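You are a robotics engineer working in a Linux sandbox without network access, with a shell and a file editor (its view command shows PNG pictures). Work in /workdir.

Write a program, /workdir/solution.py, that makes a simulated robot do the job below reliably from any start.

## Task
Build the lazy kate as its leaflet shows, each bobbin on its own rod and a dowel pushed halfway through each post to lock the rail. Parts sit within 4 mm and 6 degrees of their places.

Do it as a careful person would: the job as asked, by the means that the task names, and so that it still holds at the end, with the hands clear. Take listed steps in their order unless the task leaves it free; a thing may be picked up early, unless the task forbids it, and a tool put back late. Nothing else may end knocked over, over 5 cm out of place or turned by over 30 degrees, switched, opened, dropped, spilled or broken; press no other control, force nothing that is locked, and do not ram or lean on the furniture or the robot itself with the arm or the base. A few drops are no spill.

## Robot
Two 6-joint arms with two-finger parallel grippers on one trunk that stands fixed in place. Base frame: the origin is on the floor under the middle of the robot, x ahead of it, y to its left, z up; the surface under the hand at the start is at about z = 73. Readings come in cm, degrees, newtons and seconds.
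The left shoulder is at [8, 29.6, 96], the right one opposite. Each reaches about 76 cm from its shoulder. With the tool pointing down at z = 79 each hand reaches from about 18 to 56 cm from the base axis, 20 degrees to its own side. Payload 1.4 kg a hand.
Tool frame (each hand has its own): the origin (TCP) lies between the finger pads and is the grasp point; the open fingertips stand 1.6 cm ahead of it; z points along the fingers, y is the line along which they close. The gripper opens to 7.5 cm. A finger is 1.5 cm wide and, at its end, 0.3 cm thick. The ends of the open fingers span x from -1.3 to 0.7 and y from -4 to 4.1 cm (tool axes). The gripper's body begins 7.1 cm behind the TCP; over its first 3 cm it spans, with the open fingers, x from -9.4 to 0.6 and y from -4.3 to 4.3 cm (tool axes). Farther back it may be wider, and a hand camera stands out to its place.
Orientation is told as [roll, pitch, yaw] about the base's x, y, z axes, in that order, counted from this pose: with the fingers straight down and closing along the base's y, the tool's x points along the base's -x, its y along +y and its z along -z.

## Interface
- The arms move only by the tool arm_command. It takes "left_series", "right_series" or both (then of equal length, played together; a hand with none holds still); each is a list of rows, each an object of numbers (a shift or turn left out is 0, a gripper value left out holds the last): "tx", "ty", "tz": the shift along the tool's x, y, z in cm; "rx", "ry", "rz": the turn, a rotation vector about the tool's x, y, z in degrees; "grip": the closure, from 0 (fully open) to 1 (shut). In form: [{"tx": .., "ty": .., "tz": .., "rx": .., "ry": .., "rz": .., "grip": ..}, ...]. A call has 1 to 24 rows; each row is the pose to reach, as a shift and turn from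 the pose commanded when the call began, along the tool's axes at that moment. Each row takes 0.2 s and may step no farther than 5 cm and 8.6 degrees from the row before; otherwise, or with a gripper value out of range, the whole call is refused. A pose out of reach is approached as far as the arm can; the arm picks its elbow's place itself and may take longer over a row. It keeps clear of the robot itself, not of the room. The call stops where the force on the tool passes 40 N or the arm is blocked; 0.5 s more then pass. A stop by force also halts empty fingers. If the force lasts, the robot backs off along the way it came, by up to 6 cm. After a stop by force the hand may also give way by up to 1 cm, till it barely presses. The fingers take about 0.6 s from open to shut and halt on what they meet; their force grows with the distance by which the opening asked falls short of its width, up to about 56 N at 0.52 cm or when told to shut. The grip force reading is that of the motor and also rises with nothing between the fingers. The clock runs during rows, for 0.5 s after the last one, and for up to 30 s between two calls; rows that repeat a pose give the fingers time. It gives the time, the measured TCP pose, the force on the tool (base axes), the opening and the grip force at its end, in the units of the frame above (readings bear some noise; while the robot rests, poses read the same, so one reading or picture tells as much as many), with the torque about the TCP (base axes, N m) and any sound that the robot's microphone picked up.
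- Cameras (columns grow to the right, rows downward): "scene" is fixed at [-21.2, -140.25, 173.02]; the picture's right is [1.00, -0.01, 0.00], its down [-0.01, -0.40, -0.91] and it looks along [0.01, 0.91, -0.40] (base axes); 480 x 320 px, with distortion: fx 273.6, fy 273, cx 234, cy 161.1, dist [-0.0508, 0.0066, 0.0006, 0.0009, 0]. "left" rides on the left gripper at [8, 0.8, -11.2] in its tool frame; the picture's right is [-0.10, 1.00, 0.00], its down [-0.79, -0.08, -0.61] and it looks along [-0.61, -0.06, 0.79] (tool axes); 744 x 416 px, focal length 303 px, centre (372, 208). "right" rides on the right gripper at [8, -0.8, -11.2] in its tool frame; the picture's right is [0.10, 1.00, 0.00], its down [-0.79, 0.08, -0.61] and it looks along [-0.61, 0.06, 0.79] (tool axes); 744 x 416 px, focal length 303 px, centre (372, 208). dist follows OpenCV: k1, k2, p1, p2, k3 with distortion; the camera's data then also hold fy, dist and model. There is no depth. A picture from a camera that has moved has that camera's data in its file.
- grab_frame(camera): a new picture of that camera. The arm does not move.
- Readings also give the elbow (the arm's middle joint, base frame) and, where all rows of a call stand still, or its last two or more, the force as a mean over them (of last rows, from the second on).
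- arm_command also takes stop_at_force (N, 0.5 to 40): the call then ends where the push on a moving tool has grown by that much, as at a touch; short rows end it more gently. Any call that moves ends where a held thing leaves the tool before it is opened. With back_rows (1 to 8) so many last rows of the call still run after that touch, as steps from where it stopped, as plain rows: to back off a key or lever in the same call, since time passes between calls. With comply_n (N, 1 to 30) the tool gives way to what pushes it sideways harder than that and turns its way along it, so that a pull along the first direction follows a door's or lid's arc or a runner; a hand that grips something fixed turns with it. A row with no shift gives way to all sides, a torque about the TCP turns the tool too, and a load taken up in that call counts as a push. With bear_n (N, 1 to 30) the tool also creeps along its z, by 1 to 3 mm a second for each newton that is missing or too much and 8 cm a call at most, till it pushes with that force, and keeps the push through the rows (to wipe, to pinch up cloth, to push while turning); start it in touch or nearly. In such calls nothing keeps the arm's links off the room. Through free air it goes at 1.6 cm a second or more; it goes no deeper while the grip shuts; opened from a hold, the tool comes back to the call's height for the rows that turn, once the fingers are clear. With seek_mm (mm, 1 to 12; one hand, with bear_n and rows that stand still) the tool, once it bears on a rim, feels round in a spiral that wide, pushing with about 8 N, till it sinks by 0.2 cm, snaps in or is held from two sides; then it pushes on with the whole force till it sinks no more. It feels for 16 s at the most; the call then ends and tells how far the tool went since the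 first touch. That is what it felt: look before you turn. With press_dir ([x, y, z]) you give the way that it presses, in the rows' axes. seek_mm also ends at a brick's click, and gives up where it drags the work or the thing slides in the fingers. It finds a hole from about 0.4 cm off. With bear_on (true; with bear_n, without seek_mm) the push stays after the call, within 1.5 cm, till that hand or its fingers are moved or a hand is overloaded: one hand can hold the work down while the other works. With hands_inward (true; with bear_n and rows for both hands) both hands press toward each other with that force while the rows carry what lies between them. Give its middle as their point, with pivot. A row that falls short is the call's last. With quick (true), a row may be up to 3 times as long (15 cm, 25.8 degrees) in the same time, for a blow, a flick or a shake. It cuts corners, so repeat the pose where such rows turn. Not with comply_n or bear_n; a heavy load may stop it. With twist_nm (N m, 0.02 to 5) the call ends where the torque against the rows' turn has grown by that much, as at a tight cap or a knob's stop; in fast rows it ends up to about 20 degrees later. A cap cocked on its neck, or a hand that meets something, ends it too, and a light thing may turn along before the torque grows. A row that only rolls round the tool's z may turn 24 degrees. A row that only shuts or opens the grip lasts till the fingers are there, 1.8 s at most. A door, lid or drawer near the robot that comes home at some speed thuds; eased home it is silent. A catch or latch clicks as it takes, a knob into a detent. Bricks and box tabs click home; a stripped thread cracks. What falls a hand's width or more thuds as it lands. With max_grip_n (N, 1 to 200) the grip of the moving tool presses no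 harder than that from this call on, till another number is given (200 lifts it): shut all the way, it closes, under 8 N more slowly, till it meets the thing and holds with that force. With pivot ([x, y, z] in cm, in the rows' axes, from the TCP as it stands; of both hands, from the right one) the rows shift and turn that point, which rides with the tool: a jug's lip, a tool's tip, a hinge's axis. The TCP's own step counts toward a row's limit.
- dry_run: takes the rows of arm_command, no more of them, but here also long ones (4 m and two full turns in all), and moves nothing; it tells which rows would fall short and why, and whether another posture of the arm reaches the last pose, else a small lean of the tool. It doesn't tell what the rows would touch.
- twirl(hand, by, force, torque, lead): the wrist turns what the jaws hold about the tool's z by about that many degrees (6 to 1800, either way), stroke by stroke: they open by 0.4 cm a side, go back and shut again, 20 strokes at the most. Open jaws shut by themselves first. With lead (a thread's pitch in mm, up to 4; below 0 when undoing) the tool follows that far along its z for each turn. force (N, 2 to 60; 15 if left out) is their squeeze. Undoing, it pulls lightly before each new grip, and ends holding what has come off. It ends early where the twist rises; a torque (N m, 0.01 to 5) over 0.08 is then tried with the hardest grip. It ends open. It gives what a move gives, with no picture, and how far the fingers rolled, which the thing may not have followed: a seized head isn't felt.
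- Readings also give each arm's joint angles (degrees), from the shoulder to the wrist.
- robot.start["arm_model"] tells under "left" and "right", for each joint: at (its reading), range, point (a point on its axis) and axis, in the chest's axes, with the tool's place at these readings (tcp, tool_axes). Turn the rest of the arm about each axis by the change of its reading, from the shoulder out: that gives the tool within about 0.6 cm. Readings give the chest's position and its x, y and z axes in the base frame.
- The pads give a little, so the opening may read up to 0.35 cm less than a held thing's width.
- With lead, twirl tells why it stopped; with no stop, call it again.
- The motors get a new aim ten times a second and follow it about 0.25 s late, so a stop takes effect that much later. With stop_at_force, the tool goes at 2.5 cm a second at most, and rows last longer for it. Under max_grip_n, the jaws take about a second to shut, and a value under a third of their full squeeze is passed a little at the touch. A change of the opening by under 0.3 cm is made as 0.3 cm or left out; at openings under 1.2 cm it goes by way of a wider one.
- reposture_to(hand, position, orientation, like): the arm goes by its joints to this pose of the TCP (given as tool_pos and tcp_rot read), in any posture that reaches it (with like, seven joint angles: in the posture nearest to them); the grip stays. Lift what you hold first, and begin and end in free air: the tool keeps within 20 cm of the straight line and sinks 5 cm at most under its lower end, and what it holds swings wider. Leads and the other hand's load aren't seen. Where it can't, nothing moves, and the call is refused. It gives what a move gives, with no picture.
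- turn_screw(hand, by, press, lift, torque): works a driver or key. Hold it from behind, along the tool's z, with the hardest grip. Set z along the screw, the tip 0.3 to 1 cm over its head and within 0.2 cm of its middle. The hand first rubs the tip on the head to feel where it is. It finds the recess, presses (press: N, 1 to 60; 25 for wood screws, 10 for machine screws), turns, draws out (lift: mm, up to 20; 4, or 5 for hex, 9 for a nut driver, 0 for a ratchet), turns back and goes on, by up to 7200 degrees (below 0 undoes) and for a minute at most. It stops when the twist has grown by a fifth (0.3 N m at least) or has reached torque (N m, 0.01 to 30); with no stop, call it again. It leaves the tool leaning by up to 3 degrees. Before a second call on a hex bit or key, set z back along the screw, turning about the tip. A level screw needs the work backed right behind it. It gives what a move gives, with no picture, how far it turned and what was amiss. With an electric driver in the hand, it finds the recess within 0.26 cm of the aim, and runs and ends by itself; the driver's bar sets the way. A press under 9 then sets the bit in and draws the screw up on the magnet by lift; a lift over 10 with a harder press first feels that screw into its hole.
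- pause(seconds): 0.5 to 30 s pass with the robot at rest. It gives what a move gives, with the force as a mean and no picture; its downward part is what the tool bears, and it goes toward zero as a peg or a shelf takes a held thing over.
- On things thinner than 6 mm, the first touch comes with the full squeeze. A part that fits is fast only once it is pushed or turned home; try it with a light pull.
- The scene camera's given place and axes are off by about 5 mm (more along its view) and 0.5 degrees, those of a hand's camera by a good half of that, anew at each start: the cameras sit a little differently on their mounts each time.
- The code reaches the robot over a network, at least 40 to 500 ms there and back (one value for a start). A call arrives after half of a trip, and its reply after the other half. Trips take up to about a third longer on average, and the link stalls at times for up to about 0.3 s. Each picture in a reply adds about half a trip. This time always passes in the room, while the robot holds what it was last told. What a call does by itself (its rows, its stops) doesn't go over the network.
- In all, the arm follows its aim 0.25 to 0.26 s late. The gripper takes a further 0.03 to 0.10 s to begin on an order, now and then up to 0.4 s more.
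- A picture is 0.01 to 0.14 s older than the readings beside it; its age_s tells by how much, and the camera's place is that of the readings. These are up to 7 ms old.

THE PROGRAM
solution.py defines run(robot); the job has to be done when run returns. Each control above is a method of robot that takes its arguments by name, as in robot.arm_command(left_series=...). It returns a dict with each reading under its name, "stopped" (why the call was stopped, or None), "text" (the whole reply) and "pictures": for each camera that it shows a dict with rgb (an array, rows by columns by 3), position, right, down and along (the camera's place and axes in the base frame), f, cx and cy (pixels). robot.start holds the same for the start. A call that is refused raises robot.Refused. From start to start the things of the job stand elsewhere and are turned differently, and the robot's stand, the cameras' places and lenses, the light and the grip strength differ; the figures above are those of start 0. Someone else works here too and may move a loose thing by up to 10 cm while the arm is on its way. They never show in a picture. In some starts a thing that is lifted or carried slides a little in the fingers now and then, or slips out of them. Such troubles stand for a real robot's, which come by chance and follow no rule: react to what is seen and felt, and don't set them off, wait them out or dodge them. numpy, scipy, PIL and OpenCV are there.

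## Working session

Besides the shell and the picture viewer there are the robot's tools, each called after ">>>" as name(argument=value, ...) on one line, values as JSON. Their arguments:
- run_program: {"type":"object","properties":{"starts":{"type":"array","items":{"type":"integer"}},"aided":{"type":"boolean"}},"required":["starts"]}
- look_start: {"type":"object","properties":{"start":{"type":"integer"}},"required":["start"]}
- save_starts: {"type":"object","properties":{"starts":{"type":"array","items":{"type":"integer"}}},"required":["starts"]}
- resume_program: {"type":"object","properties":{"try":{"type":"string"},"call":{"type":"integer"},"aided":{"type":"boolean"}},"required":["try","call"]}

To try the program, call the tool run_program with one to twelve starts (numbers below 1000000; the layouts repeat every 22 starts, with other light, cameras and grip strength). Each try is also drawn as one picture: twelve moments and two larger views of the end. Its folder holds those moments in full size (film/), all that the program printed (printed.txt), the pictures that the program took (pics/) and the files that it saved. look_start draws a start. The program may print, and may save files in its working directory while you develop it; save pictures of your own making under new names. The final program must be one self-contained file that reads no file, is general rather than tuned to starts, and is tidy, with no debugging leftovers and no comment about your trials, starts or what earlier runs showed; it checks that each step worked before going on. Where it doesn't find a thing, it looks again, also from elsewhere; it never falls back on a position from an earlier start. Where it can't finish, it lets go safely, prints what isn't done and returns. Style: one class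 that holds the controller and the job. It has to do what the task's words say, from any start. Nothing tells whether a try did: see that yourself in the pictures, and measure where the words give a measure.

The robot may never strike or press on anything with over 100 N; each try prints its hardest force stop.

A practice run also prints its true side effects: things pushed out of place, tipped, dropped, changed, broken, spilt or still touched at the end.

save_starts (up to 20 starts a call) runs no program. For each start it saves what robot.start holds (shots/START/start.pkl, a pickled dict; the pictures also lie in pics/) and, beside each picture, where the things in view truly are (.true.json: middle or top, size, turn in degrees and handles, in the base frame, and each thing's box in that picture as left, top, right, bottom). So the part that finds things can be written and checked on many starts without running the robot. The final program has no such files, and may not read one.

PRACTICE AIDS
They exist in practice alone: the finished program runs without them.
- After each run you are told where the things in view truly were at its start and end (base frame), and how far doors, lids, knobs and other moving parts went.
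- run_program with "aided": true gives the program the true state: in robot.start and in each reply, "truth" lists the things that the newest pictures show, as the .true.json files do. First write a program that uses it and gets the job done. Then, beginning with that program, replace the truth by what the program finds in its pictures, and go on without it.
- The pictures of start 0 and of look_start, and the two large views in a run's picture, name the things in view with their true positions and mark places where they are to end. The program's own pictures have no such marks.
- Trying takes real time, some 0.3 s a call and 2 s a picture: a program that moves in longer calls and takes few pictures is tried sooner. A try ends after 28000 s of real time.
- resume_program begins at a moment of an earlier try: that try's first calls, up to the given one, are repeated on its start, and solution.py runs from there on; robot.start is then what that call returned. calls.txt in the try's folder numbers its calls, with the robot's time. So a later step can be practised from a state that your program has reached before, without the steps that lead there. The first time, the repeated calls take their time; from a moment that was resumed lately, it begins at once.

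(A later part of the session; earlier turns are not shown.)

```bash
cd /workdir && cat src/e_parts.py
```

```text
# ---------------------------------------------------------------- the loose parts

def corners_of(solid):
    """Points whose hull is a solid."""
    angles = np.radians(np.arange(0, 360, 22.5))
    ring = np.column_stack([np.cos(angles), np.sin(angles)]) if solid.kind == 'cylinder' else [(1, 1), (1, -1), (-1, -1), (-1, 1)]
    return carry(solid.frame, np.array([(x, y, z) for x, y in ring for z in (-1, 1)]) * solid.half)


def grips_at(spots, depths, tilts, sides):
    """Grips as (tool pose in the part's frame, width, merit).

    spots: (y, z, merit); depths: (how far the spot lies ahead of the TCP, merit);
    tilts of the tool from the part's z: (degrees, merit); sides: (heading, width).
    """
    return [(pose((0, y, z), tool_axes(tilt, heading)) @ pose((0, 0, -ahead)), width, bonus + firmness + liking)
            for y, z, bonus in spots for ahead, firmness in depths for tilt, liking in tilts for heading, width in sides]


def grip_table(grips, margin=0.2, slack=5.0):
    """Grips as arrays, with the room in cm and in degrees of a joint that they must leave."""
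    poses, widths, merits = map(np.array, zip(*grips))
    return SimpleNamespace(poses=poses, widths=widths, merits=merits, margin=margin, slack=slack)


def loosened(grips, leeway):
    """The same grips, asking for less room."""
    return SimpleNamespace(**{**vars(grips), 'margin': grips.margin - leeway, 'slack': grips.slack * (1 - leeway)})


def traits(solids, grips, ups, depth, turns=24, flips=False, force=200, lift=3.0, hover=2.5, drops=(0.0,), lean=1.0,
           through=False, rolls=(0,)):
    """What sets one kind of part apart.

    ups: which of its axes may point up when it lies loose; depth: how far it slides from its host's mouth to its seat;
    turns, flips: it looks the same after so many turns about its z, and end for end; force: the grip it is held with;
    lift: what clears its stand; hover: how far before the mouth it is brought, in case it has sunk in the fingers;
    drops: how far short of its seat the hand may let go; lean: its play when seated;
    through: it has no stop and does not fall home, but stays where it is pushed; rolls: angles off its side
    at which it may be laid down, so that it topples onto another side than the one it was found on.
    """
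    size = np.ptp(np.vstack([corners_of(solid) for solid in solids]), axis=0)
    length = size[2]
    twins = [pose(axes=turn((0, 0, 360 * k / turns))) for k in range(turns)]
    twins += [twin @ pose((0, 0, length), FLIP) for twin in twins if flips]
    grips = [grip for grip in grips if clearance(place_balls(grip[0], HAND_BALLS), [body('', solids)]) > 0.4]
    return dict(solids=solids, colour=max(solids, key=lambda solid: solid.half.prod()).colour, length=length,
                span=size.max(), width=np.median(size), middle=length / 2 * Z, twins=np.array(twins), round=turns > 2, ups=ups, depth=depth,
                force=force, lift=lift, hover=hover, drops=drops, lean=lean, through=through, rolls=rolls, grips=grip_table(grips))


LEANING = [(tilt, 0) for tilt in range(25, 86, 10)]
# A bobbin is held by its top flange, best deep between the fingers, or else by its yarn.
BOBBIN_GRIPS = (grips_at([(0, 7.75, 0)], [(0, 0)], LEANING[:5], [(0, 5.5)])
                + grips_at([(0, 8.75, -0.7), (0, 9.75, -1.4)], [(0, 0)], LEANING, [(0, 5.5)])
                + grips_at([(0, 9.75, -3)], [(0.9, 0)], LEANING, [(0, 5.5)])
                + grips_at([(0, 5, -3)], [(0, 0), (0.6, -0.5)], [(tilt, 0) for tilt in (90, 105, 120, 135)], [(0, 4.8)]))
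UPRIGHT = [(30, 0), (40, 0), (50, 0), (60, -0.3), (70, -0.8), (80, -1.5)]
FALLEN = [(tilt, -3) for tilt in (95, 110, 125, -55, -70, -85, -100, -120)]
KINDS = {
    'post': traits(POST, grips_at([(0, 9, 0), (0, 10.5, 0), (0, 12, -0.3)], [(0, 0), (0.8, -1)], UPRIGHT,
                                  [(0, 2.8), (90, 2.4)])
                   + grips_at([(0, 5, -1), (0, 8, 0), (0, 11, 0)], [(0.8, 0), (1.4, -1)], FALLEN, [(0, 2.8), (90, 2.4)]), [X, Y], 1.8, turns=2, hover=4.0, lean=0.25),
    'rod': traits(ROD, grips_at([(0, 7, 0.3), (0, 8.5, 0), (0, 10, -0.3)], [(0, 0), (1.4, -2)], UPRIGHT, [(0, 0.8)])
                  + grips_at([(0, 7.5, 0), (0, 10, -0.5), (0, 12.5, -1.5)], [(1.4, 0)], FALLEN, [(0, 0.8)]),
                  [X], 1.9, flips=True, lift=4.2, hover=5.5, lean=2.0),
    'washer': traits(WASHER, grips_at([(0, 0.25, 0)], [(1.0, 0), (1.5, -1.5)],
                                      [(0, -0.8), (15, 0), (25, 0), (35, -0.4), (45, -1.6), (55, -2.6)], [(0, 4.1)]),
                     [Z], 13.1, flips=True, force=20, drops=(3, 4, 5, 6, 7, 8.5)),
    'rail': traits(RAIL, grips_at([(y, 0.6, -abs(y) / 4) for y in (-7, -3.5, 0, 3.5, 7)], [(1.0, 0), (1.3, -0.5), (1.55, -1.5)],
                                  [(tilt, 0) for tilt in (0, 15, 30, 45)], [(90, 3.0)]),
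                   [Z, *unit(np.array([Z + 0.27 * X, Z - 0.27 * X]))], 3.4, turns=2, flips=True),
    'dowel': traits(DOWEL, grips_at([(0, 3.6, 0), (0, 4.6, -0.5), (0, 5.6, -0.5)], [(0.9, 0), (1.4, -1.5)],
                                    [(-tilt, 0) for tilt in (45, 55, 65, 75, 90)], [(0, 0.7)]),
                    [X], 3.9, flips=True, drops=(0.0, 2.0, 2.3), lean=2.5, through=True),
    'guide': traits(GUIDE, grips_at([(0, 3.5, 0), (0, 4.5, -0.4), (0, 5.5, -0.8)], [(0, 0), (1.2, -1.5)], [(15, 0)] + UPRIGHT + FALLEN,
                                    [(0, 1.8), (90, 1.4)]), [X, Y], 1.5, turns=2, hover=3.5, rolls=(0, -33, 33)),
    'peg': traits(PEG, grips_at([(0, 3.7, 0)], [(0.3, 0), (0.9, -1)], [(0, 0), (15, 0)] + UPRIGHT + FALLEN + [(150, -3)], [(0, 2.2)]),
                  [Z, X, -Z], 1.6),
    **{f'{colour} bobbin': traits(bobbin_shape(colour), BOBBIN_GRIPS, [Z, X], 12.6, flips=True, force=40, hover=4.0,
                                  drops=(0.1, 0.5, 1.0, 2.0))
       for colour in ('red', 'yellow', 'blue')},
}
IN_STAND = spread_of((0.15, 0.15, 0.03), (0.7, 0.7, 2))
IN_FENCE = spread_of((0.1, 0.1, 0.01), (0.05, 0.05, 0.4))
LYING = spread_of((1, 1, 0.2), (2, 2, 10))
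SHIFTED = spread_of((0.5, 0.5, 0.1), (1, 1, 3))
TUMBLED = spread_of((1, 1, 0.8), 18)


def make_part(name, stand, seat, hosts, loose=False):
    """A part with the pose that it should start in, the one that it must end in, and what it is joined to there.

    frame and doubt tell where it was last seen; rest and spread where it can be, given what it rests on.
    A loose part has no sure place and has to be found first. failures lists the grips that did not work,
    and alarms counts how often it seemed to be gone when a hand came near.
    """
    return SimpleNamespace(name=name, frame=stand, rest=stand, spread=IN_STAND, doubt=IN_STAND, seat=seat, hosts=hosts,
                           loose=loose, found=not loose, seated=False, attempts=0, failures=[], alarms=0,
                           **KINDS[name])


def list_steps(base):
    """The leaflet's steps, each as its parts in the order in which they are easiest to reach."""
    def row(y, z):
        return pose((ROW_X, y, z))

    rod_places = (-ROD_Y, 0, ROD_Y)
    posts = [make_part('post', pose((*stand, 0.2)), row(y, 0.6), [base]) for stand, y in zip(POST_STANDS, (-POST_Y, POST_Y))]
    rods = [make_part('rod', pose((*stand, 0)), row(y, 0.5), [base]) for stand, y in zip(ROD_STANDS, rod_places)]
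    washers = [make_part('washer', pose((*stand, 0.8)), row(y, BASE_TOP), [rod])
               for stand, y, rod in zip(WASHER_STANDS, rod_places, rods)]
    bobbins = [make_part(f'{colour} bobbin', pose((5, -30, 0)), row(rod_places[k], 2.9), [rods[k]], loose=True)
               for colour, k in (('yellow', 1), ('blue', 0), ('red', 2))]
    rail = make_part('rail', pose((*RAIL_STAND, 0.8)), row(0, 13.6), posts, loose=True)
    dowels = [make_part('dowel', pose((x + 3.2, y, 1.53), turn((0, -90, 0))),
                        post.seat @ pose((3.2, 0, CROSS_HOLE), turn((0, -90, 0))), [post])
              for (x, y), post in zip(DOWEL_STANDS, posts)]
    peg = make_part('peg', pose((*PEG_STAND, 0)), pose((*PEG_HOLE, 0.8)), [base], loose=True)
    guide = make_part('guide', pose((*GUIDE_STAND, 0.2)), pose((*GUIDE_HOLE, 0.9)), [base])
    return [posts, rods, washers, bobbins, [rail], dowels, [peg, guide]]


def meeting_points(part, height):
    """Where a part's foot, that far short of its seat, meets each of its hosts if they stand as drawn."""
    places = np.array([host.seat[:3, 3] for host in part.hosts])
    return carry(part.seat, height * Z) + places - places.mean(0)


def mouth_doubt(part):
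    """How unsure it is where a part's hosts stand, as a vector across its way in."""
    doubts = []
    for host, mouth in zip(part.hosts, meeting_points(part, part.depth)):
        lever = mouth - carry(host.frame, host.middle)
        slopes = part.seat[:3, :2].T @ np.hstack([np.eye(3), np.radians(cross(np.eye(3), lever)).T])
        squares, ways = np.linalg.eigh(slopes @ host.doubt @ slopes.T)
        doubts.append(part.seat[:3, :2] @ ways[:, 1] * np.sqrt(squares[1]))
    return max(doubts, key=np.linalg.norm)


def aim_for(part, height):
    """The pose of a part that far short of its seat, shifted and turned along with its hosts.

    Along its way in it follows them by half, so that it ends near both their middle and its place as drawn.
    """
    drawn, way = meeting_points(part, height), part.seat[:3, 2]
    actual = np.array([carry(host.frame @ inverse(host.seat), point) for host, point in zip(part.hosts, drawn)])
    actual -= np.outer((actual - drawn) @ way, way) / 2
    skew = np.degrees(cross(unit(drawn[-1] - drawn[0]), unit(actual[-1] - actual[0])))
    return pose(actual.mean(0), turn(skew * Z) @ part.seat[:3, :3])


def misfit(part):
    """How far a part is short of its seat, how far beside its way there, and by what angle it is askew.

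    A part that bridges two hosts is farther short at its higher end, by rise.
    """
    height = carry(inverse(aim_for(part, 0)) @ part.frame, part.middle)[2] - part.middle[2]
    relative = inverse(aim_for(part, np.clip(height, 0, part.depth))) @ part.frame
    offset, axes = carry(relative, part.middle) - part.middle, (relative @ part.twins)[:, :3, :3]
    cosine = axes[:, 2, 2] if part.round else (np.trace(axes, axis1=1, axis2=2) - 1) / 2
    return SimpleNamespace(height=np.clip(height, 0, part.depth) + offset[2], aside=np.hypot(*offset[:2]),
                           angle=np.degrees(np.arccos(np.clip(cosine.max(), -1, 1))),
                           rise=abs(relative[2, 1]) * np.ptp(meeting_points(part, 0)[:, 1]) / 2)


def is_entered(part):
    off = misfit(part)
    return -3 < off.height < part.depth - 0.45 and off.aside < 1.2 and off.angle < 15


def is_caught(part):
    """Whether a part has entered at each of its hosts."""
    off = misfit(part)
    return is_entered(part) and off.height + off.rise < part.depth - 0.45


def is_home(part):
    off = misfit(part)
    low, high = (-0.2, 0.2) if part.through else (-0.5, 0.3 - off.rise)
    return low < off.height < high and off.aside < 0.3 + 0.03 * part.length and off.angle < 5.5


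def nearest_twin(part, frame, target):
    """The number of the twin that turns a pose of a part most nearly into another."""
    return np.argmax(np.trace((inverse(target) @ frame @ part.twins)[:, :3, :3], axis1=1, axis2=2))


def host_lean(part):
    return max(angle_between(host.frame[:3, 2], Z) for host in part.hosts)


def settle(part):
    """From now on a part is taken to rest on its seat, with the lean that its fit allows."""
    frame = part.frame @ part.twins[nearest_twin(part, part.frame, part.seat)]
    part.frame, part.rest = shifted(frame, (0, 0, carry(part.seat - frame, part.middle)[2])), part.seat
    part.spread = wobble(part.seat[:3, :3] @ (part.middle - Z), (0.1, 0.1, 0.01), (part.lean, part.lean, 1.0))
    part.seated = True


def pinched(tool, frame, grip):
    """The pose of a part, meant to be held by a grip, once the closing fingers have centred it."""
    hold = inverse(tool) @ frame
    off = twist_between(inverse(grip), hold, np.zeros(3))
    return tool @ twisted(inverse(grip), off * (1, 0, 1, 0, 1, 0), np.zeros(3))


def strain(tool, frame, other):
    """How much two poses of a held part differ in the ways that the pads hardly allow."""
    off = twist_between(inverse(tool) @ frame, inverse(tool) @ other, np.zeros(3))
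    return ((off[[1, 3, 5]] / (0.08, 1.8, 1.8)) ** 2).sum()


def verdict(fit, fewest=16):
    """Whether a fit shows a part to be there; None where too little of it is in view."""
    if fit.count < fewest:
        return None
    return bool(fit.share > (0.35 if fit.faint else 0.52))


def is_clear(fit):
    """Whether a fit leaves no doubt."""
    return verdict(fit) and fit.share > (0.45 if fit.faint else 0.7)


def is_absent(fit):
    """Whether a fit shows beyond doubt that a part is not there."""
    return fit.count >= 30 and fit.share < 0.15


def evidence(fit):
    """The edges that a fit found, less what counts against it for those that it missed."""
    return fit.count * (fit.share - (0.2 if fit.faint else 0.5))


def support_of(fit):
    return fit.count * (fit.share - 0.3)


def novelty(shun):
    """A merit of lines of sight: steep, and along none of some others."""
    return lambda rays: -sum(3 * np.exp(-(np.linalg.norm(rays - ray, axis=1) / 0.3) ** 2) for ray in shun) - 2 * rays[:, 2]


def crossing(way, other):
    """A merit of lines of sight: square to another one, when both are seen along a way."""
    return lambda rays: 5 * np.linalg.norm(cross(unit(cross(rays, way)), unit(cross(other, way))), axis=1)


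def broadside(way):
    """A merit of lines of sight: square to a way."""
    return lambda rays: -8 * np.abs(rays @ way)


def extremes(part):
    """Points at a part's middle and near its ends."""
    solid = max(part.solids, key=lambda solid: solid.half.prod())
    reach = np.array([0, solid.half[1], part.length / 2]) - 0.2
    return carry(part.frame, part.middle + np.array([(0, 0, 0), (0, 1, 1), (0, -1, 1), (0, 1, -1), (0, -1, -1)]) * reach)


def shows(view, points, scene):
    """Which points a view shows from near enough, with nothing before them."""
    eye = view.frame[:3, 3]
    (pixels, depth), distance = project(view, points), np.linalg.norm(points - eye, axis=1)
    return in_sight(view, pixels, 6) & (depth > 0) & (distance < 52) & (cast(scene, eye, unit(points - eye))[0] > distance - 1)


def resting_poses(part, up, step):
    """The poses of a part that lies with one of its axes up on a level surface at z = 0, its middle over the origin."""
    corners = np.vstack([corners_of(solid) for solid in part.solids]) - part.middle
    axes = Rotation.align_vectors([Z], [up])[0].as_matrix()
    span = 1 if part.round and abs(up[2]) == 1 else 180 if up[2] or part.twins[-1, 2, 2] < 0 else 360
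    return [pose((0, 0, -(corners @ up).min()), turn((0, 0, yaw)) @ axes) @ pose(-part.middle) for yaw in range(0, span, step)]


def level_under(place, bodies):
    """The height of the surface under a place."""
    return 30 - cast(bodies, np.array([place[0], place[1], 30.0]), -Z[None])[0][0]


def exposed(rgb, gain):
    """A colour in brighter or dimmer light. Near the top of its range a camera washes it out."""
    rgb = np.multiply(rgb, gain)
    return 255 - np.maximum(255 - rgb, 10) * np.clip(1.8 - rgb.max() / 250, 0.6, 1)


def colour_gains(view, scene, colour):
    """For every second pixel, from -1 to 1: does it look more like a colour than like what the scene has there?

    Also tells which of these pixels lie before the leaflet, whose drawings have the same colours.
    """
    tones, hidden = view.tone[::2, ::2], view.hidden[::2, ::2]
    pixels = 2 * np.indices(hidden.shape)[::-1].reshape(2, -1).T
    expected = cast(scene, view.frame[:3, 3], rays_of(view, pixels))[1].reshape(tones.shape)
    on_mat, on_pine, on_paper, in_room, alike = (np.all(expected == TONES[name], -1)
                                                 for name in ('mat', 'pine', 'paper', 'room', colour))
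    plain = ~hidden & ~on_paper & ~in_room
    if plain.sum() < 500:
        return np.zeros(hidden.shape, np.float32), on_paper
    light = np.median((tones - expected)[plain & on_mat if (plain & on_mat).sum() > 500 else plain], 0)
    shades = [tone(exposed(COLOURS[colour], shade * np.exp(2 * light[0]))) + light * (0, 1, 1)
              for shade in (0.75, 1.0, 1.25, 1.5, 1.75)]
    unlike_scene, unlike_room, *unlike_shades = (np.linalg.norm((tones - other) * (0.8, 1, 1), axis=-1)
                                                 for other in [expected + light, TONES['room'] + light] + shades)
    unlike_rest = np.minimum(unlike_scene, np.where(on_mat | on_pine, 0.55, np.minimum(unlike_room, 0.55)))
    gains = np.clip((unlike_rest - np.min(unlike_shades, 0) - 0.03) / 0.2, -1, 1)
    border = cv2.morphologyEx(expected, cv2.MORPH_GRADIENT, np.ones((3, 3))).max(-1) > 0
    return np.where(~hidden & ~in_room & ~alike & ~border, gains, 0).astype(np.float32), on_paper


def match_silhouette(view, part, frame, gains, reach):
    """Slides a part's silhouette over the gains. Gives the best sum and the pixel where its middle then lies."""
    eye = carry(inverse(frame), view.frame[:3, 3])
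    solids = sorted((solid for solid in part.solids if solid.colour != 'hole'),
                    key=lambda solid: -np.linalg.norm(solid.frame[:3, 3] - eye))
    hulls = [np.clip(project(view, carry(frame, corners_of(solid)))[0] / 2, -150, 500) for solid in solids]
    low, high = np.floor(np.vstack(hulls).min(0)).astype(int), np.ceil(np.vstack(hulls).max(0)).astype(int)
    mask = np.zeros((high - low + 1)[::-1], np.float32)
    for solid, hull in zip(solids, hulls):
        cv2.fillConvexPoly(mask, cv2.convexHull(((hull - low) * 8).astype(np.int32)), float(solid.colour == part.colour),
                           shift=3)
    window = cv2.warpAffine(gains, np.column_stack([np.eye(2), reach - low]), tuple((high - low + 1 + 2 * reach).tolist()))
    sums = cv2.matchTemplate(window, mask, cv2.TM_CCORR)
    sums *= 1 - 0.05 * (((np.indices(sums.shape) - reach) / reach) ** 2).sum(0)
    _, best, _, shift = cv2.minMaxLoc(sums)
    return best, project(view, carry(frame, part.middle))[0] + 2 * (np.array(shift) - reach)


def guess_poses(view, part, gains, on_paper, ground):
    """Resting poses of a part that would explain the patches of its colour in a view, the likeliest first."""
    eye = view.frame[:3, 3]

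    def laid(resting, pixel):
        ray, middle, level = rays_of(view, pixel), carry(resting, part.middle), 0.0
        for _ in range(2):
            place = eye + ray * (level + middle[2] - eye[2]) / min(ray[2], -0.15)
            level = np.clip(level_under(place, ground), -0.9, BASE_TOP)
        return shifted(resting, (place[0], place[1], level))

    _, _, boxes, centres = cv2.connectedComponentsWithStats(((gains > 0.3) & ~on_paper).astype(np.uint8))
    guesses = []
    for box, centre in sorted(zip(boxes[1:], 2 * centres[1:]), key=lambda blob: -blob[0][4])[:6]:
        slope = -rays_of(view, centre)[2]
        size = part.span * view.focal * slope / eye[2] / 2
        if box[4] < 12 or slope < 0.3 or not 0.1 * size < box[2:4].max() < 3 * size:
            continue
        for up in part.ups:
            rated = [(*match_silhouette(view, part, laid(resting, centre), gains, 6 + int(size / 2)), resting)
                     for resting in resting_poses(part, up, min(10, int(60 * part.width / part.span)))]
            for _, pixel, resting in sorted(rated, key=lambda entry: -entry[0])[:2]:
                score, pixel = match_silhouette(view, part, laid(resting, pixel), gains, 5)
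                guesses.append((score, laid(resting, pixel)))
    return [frame for score, frame in sorted(guesses, key=lambda guess: -guess[0]) if score > 8]
```

```bash
cd /workdir && cat src/f_ctrl.py
```

```text
class LazyKate:
    """The controller and the job. A step that does not work raises RuntimeError and is tried again."""

    def __init__(self, robot):
        self.robot = robot
        self.random = np.random.default_rng(0)
        self.left, self.right = self.arms = [make_arm(robot.start, side) for side in ('left', 'right')]
        for arm in self.arms:
            arm.foot = pose(-np.array(KIT_GUESS))
            locate(arm)
        self.board, self.table, self.leaflet = body('board', BOARD), body('table', TABLE), body('leaflet', LEAFLET)
        self.base = SimpleNamespace(name='base', solids=BASE, colour='pine', middle=1.2 * Z, frame=np.eye(4), rest=np.eye(4),
                                    seat=np.eye(4), spread=IN_FENCE, doubt=IN_FENCE, lean=0.0)
        self.steps = list_steps(self.base)
        self.parts = [part for step in self.steps for part in step]
        self.unknown = [body('unknown things', [block('room', (0, 0, 8), (70, 150, 18))])]

    @property
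    def scene(self):
        return [self.board, self.base, self.table, self.leaflet] + [part for part in self.parts if part.found]

    @property
    def missing(self):
        return [part for part in self.parts if not part.found]

    @property
    def unseated(self):
        return [part for part in self.parts if not part.seated]

    def other(self, arm):
        return self.right if arm is self.left else self.left

    # ------------------------------------------------------------ moving

    def take_in(self, reply):
        for arm in self.arms:
            arm.gap = reply[arm.side + '_finger_gap']
            follow(arm, read_pose(reply, arm.side))

    def command(self, arm, rows, **options):
        """Sends rows to one arm, and checks that what is held still is. Gives the reason of a stop, if any."""
        try:
            reply = self.robot.arm_command(**{arm.side + '_series': rows}, **options)
        except self.robot.Refused as refusal:
            raise RuntimeError(f'a move was refused: {refusal}') from refusal
        self.take_in(reply)
        self.trace(arm, rows, options, reply)
        for each in self.arms:
            if each.part and not grips_width(each, each.width):
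                self.take_in(self.robot.pause(seconds=1.5))
                part, each.width = each.part, each.gap + 0.1
                if each.gap < 0.25:
                    each.part, part.found = None, False
                raise RuntimeError(f'the {part.name} slipped in the {each.side} hand')
        return reply['stopped']

    def play(self, arm, postures, rest=1, **options):
        """Runs through true postures, one a row, or more rows where a step is too long for one."""
        aims = [reading_for(arm, joints) for joints in postures]
        aims += aims[-1:] * rest
        for _ in range(12):
            rows, at = [], arm.read
            while aims and len(rows) < 24:
                twist = twist_between(at, aims[0], at[:3, 3])
                count = int(max(np.linalg.norm(twist[:3]) / 4.5, np.linalg.norm(twist[3:]) / 8)) + 1
                at = aims.pop(0) if count == 1 else twisted(at, twist / count, at[:3, 3])
                step = inverse(arm.read) @ at
                rows.append(dict(zip(('tx', 'ty', 'tz', 'rx', 'ry', 'rz'), np.r_[step[:3, 3], turn_of(step)].tolist())))
            stopped = self.command(arm, rows, **options)
            if stopped or not aims:
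                return stopped
        return 'the way is too long'

    def slide(self, arm, tool, step=0.6, stir=0.0, **options):
        """Moves the tool in a straight line, or circling round that line by stir."""
        start = arm.tool
        twist = twist_between(start, tool, start[:3, 3])
        count = max(int(np.ceil(max(np.linalg.norm(twist[:3]), np.linalg.norm(twist[3:]) / 2.5) / step)), 22 if stir else 1)
        shifts = stirring(count, stir, unit(twist[:3]))
        tools = [shifted(twisted(start, twist * (k + 1) / count, start[:3, 3]), shifts[k]) for k in range(count)]
        return self.play(arm, joints_for(arm, np.array(tools)), **options)

    def approach(self, arm, tool, way, beyond=0.0, stir=0.0, **options):
        """Backs off and comes up to a pose along a way: the joints' friction then leaves the same error each time."""
        marks = [-1.0, -1.5, -1.4, -1.1, -0.85, -0.6, -0.4, -0.2, 0.0]
        shifts = [way * mark for mark in marks]
        if stir:
            shifts += [way * 0.2, *(np.linspace(0.4, beyond - 0.15, 30)[:, None] * way + stirring(30, stir, way)), way * beyond]
        else:
            shifts += [way * mark for mark in np.linspace(0, beyond, int(beyond / 0.2) + 1)[1:]]
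        return self.play(arm, joints_for(arm, np.array([shifted(tool, shift) for shift in shifts])), rest=0, **options)

    def bear(self, arm, way, force, **options):
        """Pushes along a way with a force."""
        return self.command(arm, [{}] * 6, bear_n=force, press_dir=(way @ arm.tool[:3, :3]).tolist(), **options)

    def set_gap(self, arm, gap, force=200):
        if abs(gap - arm.gap) > 0.2:
            self.command(arm, [{'grip': float(np.clip(1 - gap / FULL_GAP, 0, 1))}], max_grip_n=force)

    def room_for(self, arm, joints, gap, skip=(), load=None):
        """For each posture, the clearance of an arm, and of a load, from the things and from postures that proved barred."""
        things = without(self.scene, [*skip, arm.part]) + self.unknown + [body('trunk', TRUNK, arm.foot)]
        barred = [np.linalg.norm((joints - posture) * JOINT_LEVERS, axis=-1) - 2 for posture in arm.barred]
        return np.min([clearance(arm_balls(arm, joints, gap, load), things)] + barred, 0)

    def waypoints(self, arm, ends, count):
        """Postures that may lead from one to another: backed off, raised, and a number at random between the two."""
        tools = tool_at(arm, ends)
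        lifts = np.array([(0, -a, -b, a + b - c, 0, 0) for a, b, c in ((8, 0, 0), (18, 0, 8), (30, -8, 15))])
        raised = ends[:, None] + lifts
        near = [shifted(tool @ pose((0, 0, -back)), rise * Z) for tool in tools for back in (0, 4, 9) for rise in (0, 4, 8, 14)]
        joints = np.vstack([*raised, raised.mean(0), joints_for(arm, np.array(near))])
        if count:
            between = tool_at(arm, ends[0] + self.random.uniform(-0.1, 1.1, (count, 1)) * (ends[1] - ends[0]))
            between[:, :3, 3] += self.random.uniform((-14, -8, 0), (8, 8, 18), (count, 3))
            joints = np.vstack([joints, joints_for(arm, between)]) + self.random.normal(0, 5, (len(joints) + count, 6))
        return joints[(joint_room(arm.linkage, joints) > 5) & (tool_at(arm, joints)[:, 2, 3] < 42)]

    def find_route(self, arm, goal):
        """Postures on a free way to a goal, or None. Passing near things or low between the loose parts counts as a risk."""
        load, ends, others = load_balls(arm), np.array([arm.joints, goal]), own_balls(self.other(arm))

        def measure(joints):
            balls = arm_balls(arm, joints, arm.gap, load)
            room = np.minimum(self.room_for(arm, joints, arm.gap, load=load), ball_clearance(balls, others) - 2.5)
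            return room, lowest(balls), tool_at(arm, joints)[:, :3, 3]

        end_room, end_height, end_places = measure(ends)

        def risk(joints):
            room, height, places = measure(joints)
            away = places[:, None] - end_places
            gained = (room[:, None] - end_room + 0.3) / (0.2 * np.linalg.norm(away, axis=-1) + 0.01)
            leeway = np.maximum(gained.max(1), (room - 1) / 1.5)
            climb = (end_height - 4 + 0.8 * np.linalg.norm(away[..., :2], axis=-1)).min(1)
            low = height < np.minimum(climb, LOOSE_HEIGHT)
            return np.where(leeway > 0.1, 80 * np.maximum(1 - leeway, 0) ** 2 + 50 * low, np.inf)

        nodes, known, path = ends, {}, None
        for count, bearable in ((0, 12), (30, 30), (60, 60), (120, np.inf)):
            nodes = np.vstack([nodes, self.waypoints(arm, ends, count)])
            risks = risk(nodes)
            nodes, risks = nodes[np.isfinite(risks)], risks[np.isfinite(risks)]
            path, worst = cheapest_path(nodes, risks, risk, known)
            if worst < bearable:
                break
        self.note('route', arm.side, count, round(worst, 1), path and len(path))
        return nodes[path] if path else None

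    def paced(self, arm, route):
        """A route as postures one row apart, which lie closer together where it is tight."""
        postures = []
        for start, end in zip(route, route[1:]):
            fine = np.linspace(start, end, int(np.linalg.norm((end - start) * JOINT_LEVERS) / 0.5) + 2)
            tools = tool_at(arm, fine)
            room = self.room_for(arm, fine[::4], arm.gap, load=load_balls(arm)).repeat(4)[:len(fine) - 1]
            shifts = np.linalg.norm(np.diff(tools[:, :3, 3], axis=0), axis=1)
            turns = np.degrees(np.linalg.norm(np.diff(tools[:, :3, :3], axis=0), axis=(1, 2)) / np.sqrt(2))
            rows = np.r_[0, np.cumsum(np.maximum(shifts, turns / 1.8) / np.clip(0.8 + 0.55 * room, 1.0, 3.6))]
            marks = np.linspace(0, rows[-1], int(rows[-1]) + 2)[1:]
            postures += [start + (end - start) * share for share in np.interp(marks, rows, np.linspace(0, 1, len(rows)))]
        return postures

    def travel(self, arm, tool, may_park=True):
        """Takes the tool to a pose by a free way, if need be after parking the other arm."""
        goal = joints_for(arm, tool)
        if np.abs(goal - arm.joints).max() < 0.2:
            return
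        route = self.find_route(arm, goal)
        if route is None and may_park and not self.other(arm).part:
            self.park(self.other(arm))
            route = self.find_route(arm, goal)
        if route is None:
            raise RuntimeError(f'there is no free way for the {arm.side} arm')
        postures = self.paced(arm, route)
        stopped = self.play(arm, postures, rest=2)
        if stopped or np.linalg.norm(arm.tool[:3, 3] - tool[:3, 3]) > 2.5:
            reached = np.argmin(np.linalg.norm((postures - arm.joints) * JOINT_LEVERS, axis=1))
            arm.barred.append(postures[min(reached + 2, len(postures) - 1)])
            raise RuntimeError(f'the {arm.side} arm did not arrive: {stopped}')

    def park(self, arm):
        side = 1 if arm is self.left else -1
        home = arm.foot @ pose((28, 34 * side, 102), tool_axes(15, -10 * side))
        if np.linalg.norm(arm.tool[:3, 3] - home[:3, 3]) > 2:
            self.travel(arm, home, may_park=False)

    def make_way(self, arm, tools, gap):
        """Parks the other arm if it stands near some poses of this one."""
        balls = arm_balls(arm, joints_for(arm, np.array(tools)), gap, load_balls(arm))
        if ball_clearance(balls, own_balls(self.other(arm))).min() < 5:
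            self.park(self.other(arm))
```

```bash
cd /workdir && cat src/g_see.py
```

```text
    # ------------------------------------------------------------ looking

    def snap(self, arm):
        """A picture from a hand's camera, with the fingers and the other arm masked."""
        view = make_view(self.robot.grab_frame(camera=arm.side)['pictures'][arm.side])
        follow(arm, view.frame @ inverse(arm.read_camera))
        view.arm, view.frame = arm, arm.tool @ arm.camera
        hide_fingers(view, arm.tool, arm.gap)
        other = self.other(arm)
        hide_balls(view, arm_balls(other, other.joints, other.gap))
        return view

    def look(self, arm):
        """Takes a picture and corrects the arm's errors by the base and the stands in it."""
        arm.view = self.snap(arm)
        self.anchor(arm, arm.view)
        return arm.view

    def anchor(self, arm, view):
        guess = view.frame = arm.tool @ arm.camera
        slopes = error_slopes(arm, guess[:3, 3])
        prior = 3 * slopes @ arm.spread @ slopes.T + spread_of(0.1, 0.3)
        search = np.clip(8 * np.sqrt(prior[3:, 3:].trace()), 8, 45)
        fit = fit_camera(view, [self.board, self.base], self.scene, prior, search)
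        anchored = fit.share > 0.6 and fit.share * fit.count > 30
        twist = twist_between(guess, view.frame, guess[:3, 3])
        self.note('anchor', arm.side, round(fit.share, 2), fit.count, twist)
        if anchored:
            absorb(arm, slopes, twist, prior, fit.spread)
        else:
            view.frame = guess
        return anchored

    def vantage(self, arm, points, distances, merit, skip=(), blockers=None, avoid=None):
        """A free tool pose from which the camera shows some points well, and if it can the base too, with its score.

        merit rates the lines of sight; things in skip are seen through; blockers are balls that hide the points,
        and avoid those that the arm keeps away from; both are the other arm if left out.
        """
        points = np.atleast_2d(points).astype(float)
        target = points.mean(0)
        axes = np.array([tool_axes(tilt, heading) for tilt in (-10, 5, 20, 35, 50, 65) for heading in range(-120, 121, 15)])
        spots = np.array([carry(arm.camera, unit(np.array([side, -0.3, 1])) * distance)
                          for side in (-0.45, 0, 0.45) for distance in distances])
        tools = np.tile(np.eye(4), (len(axes) * len(spots), 1, 1))
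        tools[:, :3, :3] = axes.repeat(len(spots), 0)
        tools[:, :3, 3] = target - (spots @ axes.transpose(0, 2, 1)).reshape(-1, 3)
        tools = np.concatenate([arm.tool[None], tools])
        joints = joints_for(arm, tools)
        slack = joint_room(arm.linkage, joints)
        tools, joints, slack = tools[slack > 6], joints[slack > 6], slack[slack > 6]
        cameras = tools @ arm.camera
        eyes = cameras[:, :3, 3]

        def framed(places):
            local = (places - eyes[:, None]) @ cameras[:, :3, :3]
            across, down = np.abs(local[..., 0]) / local[..., 2], local[..., 1] / local[..., 2]
            between = across < (arm.gap / 2 - 0.9) / 14
            return (local[..., 2] > 0) & (across < 1.1) & (down > -0.63) & ((down < -0.17) | between & (down < 0.25))

        seen = framed(points)
        blockers = own_balls(self.other(arm)) if blockers is None else blockers
        avoid = blockers if avoid is None else avoid
        for k, point in enumerate(points):
            rays, lengths = unit(eyes - point), np.linalg.norm(eyes - point, axis=1)
            along = np.clip(rays @ (blockers[:, :3] - point).T, 0, lengths[:, None])
            beside = np.linalg.norm(blockers[:, :3] - point, axis=1) ** 2 + along * (along - 2 * rays @ (blockers[:, :3] - point).T)
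            seen[:, k] &= np.all(beside > (blockers[:, 3] + 0.3) ** 2, axis=1)
            seen[:, k] &= cast(without(self.scene, skip), point, rays)[0] > lengths
        corners = np.array([(x, y, BASE_TOP) for x in (-5.6, 5.6) for y in (-15.5, -5, 5, 15.5)])
        score = (10 * seen.mean(1) + 3 * np.sqrt(framed(corners).mean(1)) + np.minimum(slack, 15) / 15
                 - np.linalg.norm(eyes - target, axis=1) / 8 - np.linalg.norm((joints - arm.joints) * JOINT_LEVERS, axis=1) / 60)
        score += merit(unit(target - eyes)) - np.linalg.norm(carry(arm.foot, arm.linkage.foot) - target) / 15
        for batch in np.array_split(np.argsort(-score), len(score) // 40 + 1):
            balls = arm_balls(arm, joints[batch], arm.gap)
            good = (self.room_for(arm, joints[batch], arm.gap) > 2.5) & (ball_clearance(balls, avoid) > 5.5)
            good &= seen[batch].any(1) & (lowest(balls) > LOOSE_HEIGHT + 1)
            if good.any():
                best = batch[np.argmax(good)]
                return SimpleNamespace(arm=arm, tool=tools[best], score=score[best])
        return None

    def view_of(self, points, distances, merit, skip=()):
        """A view of some points by the free hand that can show them best. None if neither can."""
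        places = [self.vantage(arm, points, distances, merit, skip) for arm in self.arms if not arm.part]
        best = max(filter(None, places), key=lambda place: place.score, default=None)
        if best is None:
            return None
        self.travel(best.arm, best.tool)
        return self.look(best.arm)

    def find_kit(self):
        """Finds where each camera sits on its hand and where the kit lies."""
        for arm in self.arms:
            self.set_gap(arm, FULL_GAP)
        for arm, side in zip(self.arms, (1, -1)):
            self.travel(arm, pose((-17, 24 * side, 27), tool_axes(5, -25 * side)))
        for arm, side in zip(self.arms, (1, -1)):
            for x, y, z, tilt, heading in ((-17, 24, 27, 5, -25), (-20, 20, 31, 12, -10), (-14, 28, 30, 0, -45)):
                self.travel(arm, pose((x, y * side, z), tool_axes(tilt, heading * side)))
                if self.find_base(arm):
                    break
            else:
                raise RuntimeError(f'the {arm.side} camera did not find the base')
        self.unknown = []

    def find_base(self, arm):
        view = self.snap(arm)
        mount = fit_mount([view, make_view(self.robot.start['pictures'][arm.side])], [arm.gap] * 2, arm.read_camera)
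        arm.camera = arm.camera if mount is None else mount
        self.note('mount', arm.side, mount is not None, twist_between(arm.read_camera, arm.camera, arm.camera[:3, 3]))
        guess = view.frame = arm.tool @ arm.camera
        hide_fingers(view, arm.tool, arm.gap)
        best = (0.5, None)
        for shift in sorted(((x, y, 0) for x in range(-12, 13, 4) for y in range(-24, 25, 4)), key=np.linalg.norm):
            view.frame = shifted(guess, shift)
            fit = fit_camera(view, [self.board, self.base], self.scene, spread_of(3, 3), 25)
            best = max(best, (fit.share * (fit.count > 150), view.frame), key=lambda pair: pair[0])
            if best[0] > 0.68:
                break
        self.note('kit', best[0], shift)
        if best[1] is None:
            return False
        shift = BASE_TOP * Z - carry(guess @ inverse(best[1]), BASE_TOP * Z)
        for each in self.arms if arm is self.left else [arm]:
            each.foot = shifted(each.foot, shift * (1, 1, 0))
            locate(each)
        return self.anchor(arm, view)

    def fit_resting(self, part, views, frame, rest, spread):
        slopes = error_slopes(views[0].arm, carry(frame, part.middle))
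        prior = spread + 0.3 * slopes @ views[0].arm.spread @ slopes.T + spread_of(0.005, 0.02)
        return fit_body(views, part, self.scene, frame, rest, prior)

    def sight(self, part, views, spread=None, least=0.0):
        """Corrects the pose of a part that no hand holds. Tells whether it is there, or None if the views can't tell.

        With a spread, it is also looked for that far around. least is a share of its outline that must be found.
        """
        if spread is None:
            fit = self.fit_resting(part, views, part.frame, part.rest, part.spread)
        else:
            starts = [scan_body(views, part, self.scene, carry(part.frame, part.middle), spread), part.frame, part.rest]
            fit = max((self.fit_resting(part, views, start, part.rest, part.spread + 0.25 * spread)
                       for start in starts if start is not None), key=support_of)
        there = verdict(fit) and bool(fit.share > least)
        self.note('sight', part.name, there, round(fit.share, 2), fit.count, twist_between(part.rest, fit.frame, carry(part.rest, part.middle)))
        if there:
            part.frame, part.doubt = fit.frame, fit.spread
        return there

    def sight_held(self, arm, view):
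        """Corrects the pose of the part in a hand by that hand's own view or by the other's. Gives the fit."""
        part = arm.part
        guess, centre = part.frame, carry(part.frame, part.middle)
        slopes = error_slopes(arm, centre, float(view.arm is not arm), 1.0)
        prior = 2 * slopes @ arm.spread @ slopes.T + spread_of(0.03, 0.1)
        fit = fit_body([view], part, self.scene, guess, guess, prior)
        self.note('held', 'own' if view.arm is arm else 'witness', part.name, verdict(fit), round(fit.share, 2), fit.count, twist_between(guess, fit.frame, centre))
        if verdict(fit, 8):
            absorb(arm, slopes, twist_between(guess, fit.frame, centre), prior, fit.spread)
        return fit

    def track_held(self, arm, views, jolt=1.0):
        """Finds how the part lies in the fingers now, and tells whether that worked.

        It may have sunk or swung in them; jolt tells how much it was shaken. A sinking is only believed where it
        leaves the part clear of the base, which would hide the end that tells.
        """
        part, tool, across = arm.part, arm.tool, arm.tool[:3, 1]
        arm.spread[HOLD, HOLD] += jolt ** 2 * hold_spread(0.12, 1.5)
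        last, taken, down = part.frame, tool @ inverse(arm.grip), across * across[2] - Z
        pads, to_kit = place_balls(tool, np.array([(0, 0, 0, 0.9), (0, 0, 1, 0.6)])), np.kron(np.eye(2), tool[:3, :3])

        def fitted(frame):
            slopes = error_slopes(arm, carry(frame, part.middle), 0.0, 1.0)
            return fit_body(views, part, self.scene, frame, frame, slopes @ arm.spread @ slopes.T + spread_of(0.06, 0.3))

        def worth(fit):
            twist, as_taken = (twist_between(frame, fit.frame, tool[:3, 3]) for frame in (last, taken))
            buried = max(twist[2], as_taken[2] - 0.1) < -0.25 and clearance(place_balls(fit.frame, shape_balls(part.solids)), [self.base]) < 0.5
            if not verdict(fit) or clearance(pads, [body('', part.solids, fit.frame)]) > 0 or buried or min(twist[2], as_taken[2]) > 1:
                return -np.inf
            oddness = min(np.linalg.norm(move[3:]) / 6 + np.linalg.norm(move[:3] - down * max(move[:3] @ down, 0)) * 4 for move in (twist, as_taken))
            return evidence(fit) - oddness - min(strain(tool, fit.frame, other) for other in (last, pinched(tool, fit.frame, arm.grip)))

        kept = best = fitted(last)
        for spreads, sinkings in ((((0.6, 6), (1.0, 20), (2.0, 12), (0.6, 40)), np.arange(0.4, 3.3, 0.4)), (((0.5, 5),), (-0.3, 0.3))):
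            starts = [scan_body(views, part, self.scene, tool[:3, 3], to_kit @ hold_spread(*spread) @ to_kit.T) for spread in spreads]
            starts += [shifted(pinched(tool, part.frame, arm.grip), down * sinking) for sinking in sinkings] + [taken]
            best = max([best] + [fitted(start) for start in starts if start is not None], key=worth)
            if worth(best) < evidence(kept) + 3 + 0.025 * kept.count:
                break
            part.frame = best.frame
        if part.frame is not last:
            self.note('SLID', twist_between(arm.hold, inverse(arm.tool) @ best.frame, np.zeros(3)), round(evidence(kept)), round(worth(best)))
            set_hold(arm, best.frame, 0.3, 3)
        fits = [self.sight_held(arm, view) for view in views]
        return any(map(verdict, fits)) or not any(map(is_absent, fits))

    def fit_loose(self, part, view, guess, spread):
        """Fits a part near a guess, and if that leaves a doubt looks for it as far around as a spread allows."""
        fit = self.fit_resting(part, [view], guess, guess, spread)
        if is_clear(fit):
            return fit
        start = scan_body([view], body(part.name, part.solids, guess), without(self.scene, [part]), carry(guess, part.middle), spread)
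        return fit if start is None else max(fit, self.fit_resting(part, [view], start, guess, spread), key=support_of)

    def fit_tilted(self, part, view, guess):
        """Fits a part that may lean any way. One view hardly tells its distance, so it is put where it first meets a thing."""
        fit = self.fit_loose(part, view, guess, TUMBLED)
        ray = unit(carry(fit.frame, part.middle) - view.frame[:3, 3])
        frames = np.array([shifted(fit.frame, ray * step) for step in np.arange(-3, 3, 0.1)])
        rooms = clearance(place_balls(frames, shape_balls(part.solids)), without(self.scene, [part]))
        resting = frames[np.argmax(rooms < 0)]
        return self.fit_resting(part, [view], resting, resting, spread_of(0.1, 4))

    def detect(self, part, view):
        """Looks for a part where it last was and anywhere else in a view. Tells whether it was seen whole and well.

        It is taken to lie level unless only a tilt, as against a stand, explains what the view shows.
        """
        if is_entered(part) and verdict(self.sight_seated(part, [view])):
            return True
        best, part.found, well = 0.0, False, False
        gains, on_paper = colour_gains(view, self.scene, part.colour.replace('steel', 'silver'))
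        balls, others = shape_balls(part.solids), [other for other in self.parts if other.found]
        guesses = [guess for guess in guess_poses(view, part, gains, on_paper, [self.board, self.base, self.table])
                   if clearance(place_balls(guess, balls), others) > -0.3]
        for guess, tilted in [(guess, False) for guess in [part.rest] + guesses[:7]] + [(guess, True) for guess in guesses[:3]]:
            if tilted and well:
                break
            fit = self.fit_tilted(part, view, guess) if tilted else self.fit_loose(part, view, guess, LYING)
            centre = carry(guess, part.middle)
            twist = twist_between(guess, fit.frame, centre)
            score = fit.count * (fit.share - (0.3 if fit.faint else 0.6))
            score -= 2 + 0.14 * fit.count if tilted else 1.5 * np.linalg.norm(twist[3:5])
            coloured = fit.faint or match_silhouette(view, part, fit.frame, gains, 1)[0] > 8
            room = clearance(place_balls(fit.frame, balls), others)
            self.note('detect', part.name, 'tilted' * tilted, round(fit.share, 2), fit.count, round(score, 1), coloured, round(room, 2), carry(fit.frame, part.middle), twist[3:])
            if verdict(fit) and coloured and room > -0.3 and score > best:
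                best, part.frame, part.found, part.loose = score, fit.frame, True, True
                part.rest = fit.frame if tilted else twisted(guess, twist * (1, 1, 0, 0, 0, 1), centre)
                part.spread, well = 0.2 * TUMBLED if tilted else LYING, fit.share > 0.8 and fit.count > 45
        return well and shows(view, extremes(part), without(self.scene, [part])).all()

    def look_closer(self, part):
        """Views a part that was only glimpsed from nearer by, until it is seen well or proves not to be there."""
        shun = []
        while part.found and len(shun) < 2:
            view = self.view_of(extremes(part), (21, 28, 37), novelty(shun), [part])
            if view is None or self.detect(part, view):
                return
            shun.append(unit(carry(part.frame, part.middle) - view.frame[:3, 3]))

    def search(self):
        """Looks over the table, from ever new places, until each missing part is found and has been seen whole."""
        spots = np.array([(x, y, 1.5) for x in range(-18, 23, 4) for y in range(-60, 47, 4)])
        spots[:, 2] += BASE_TOP * np.all(np.abs(spots[:, :2]) < BASE[0].half[:2] + 1, axis=1)
        looks, eyes = np.zeros(len(spots)), []
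        while self.missing:
            if len(eyes) > 24:
                raise RuntimeError(f'the {self.missing[0].name} was not found')
            last = carry(self.missing[0].frame, self.missing[0].middle)
            cost = np.linalg.norm((spots - last)[:, :2], axis=1) + 35 * looks
            first = spots[np.argmin(cost)]
            near = (np.linalg.norm(spots - first, axis=1) < 16) & (cost < cost.min() + 20)
            view = self.view_of(spots[near], (30, 37, 44), novelty([unit(first - eye) for eye in eyes[-5:]]))
            looks += 0.4 * near
            eyes.append(first + 30 * Z if view is None else view.frame[:3, 3])
            if view is None:
                continue
            looks += 0.8 * shows(view, spots, self.scene)
            for part in [part for part in self.missing if not self.detect(part, view)]:
                self.look_closer(part)
```

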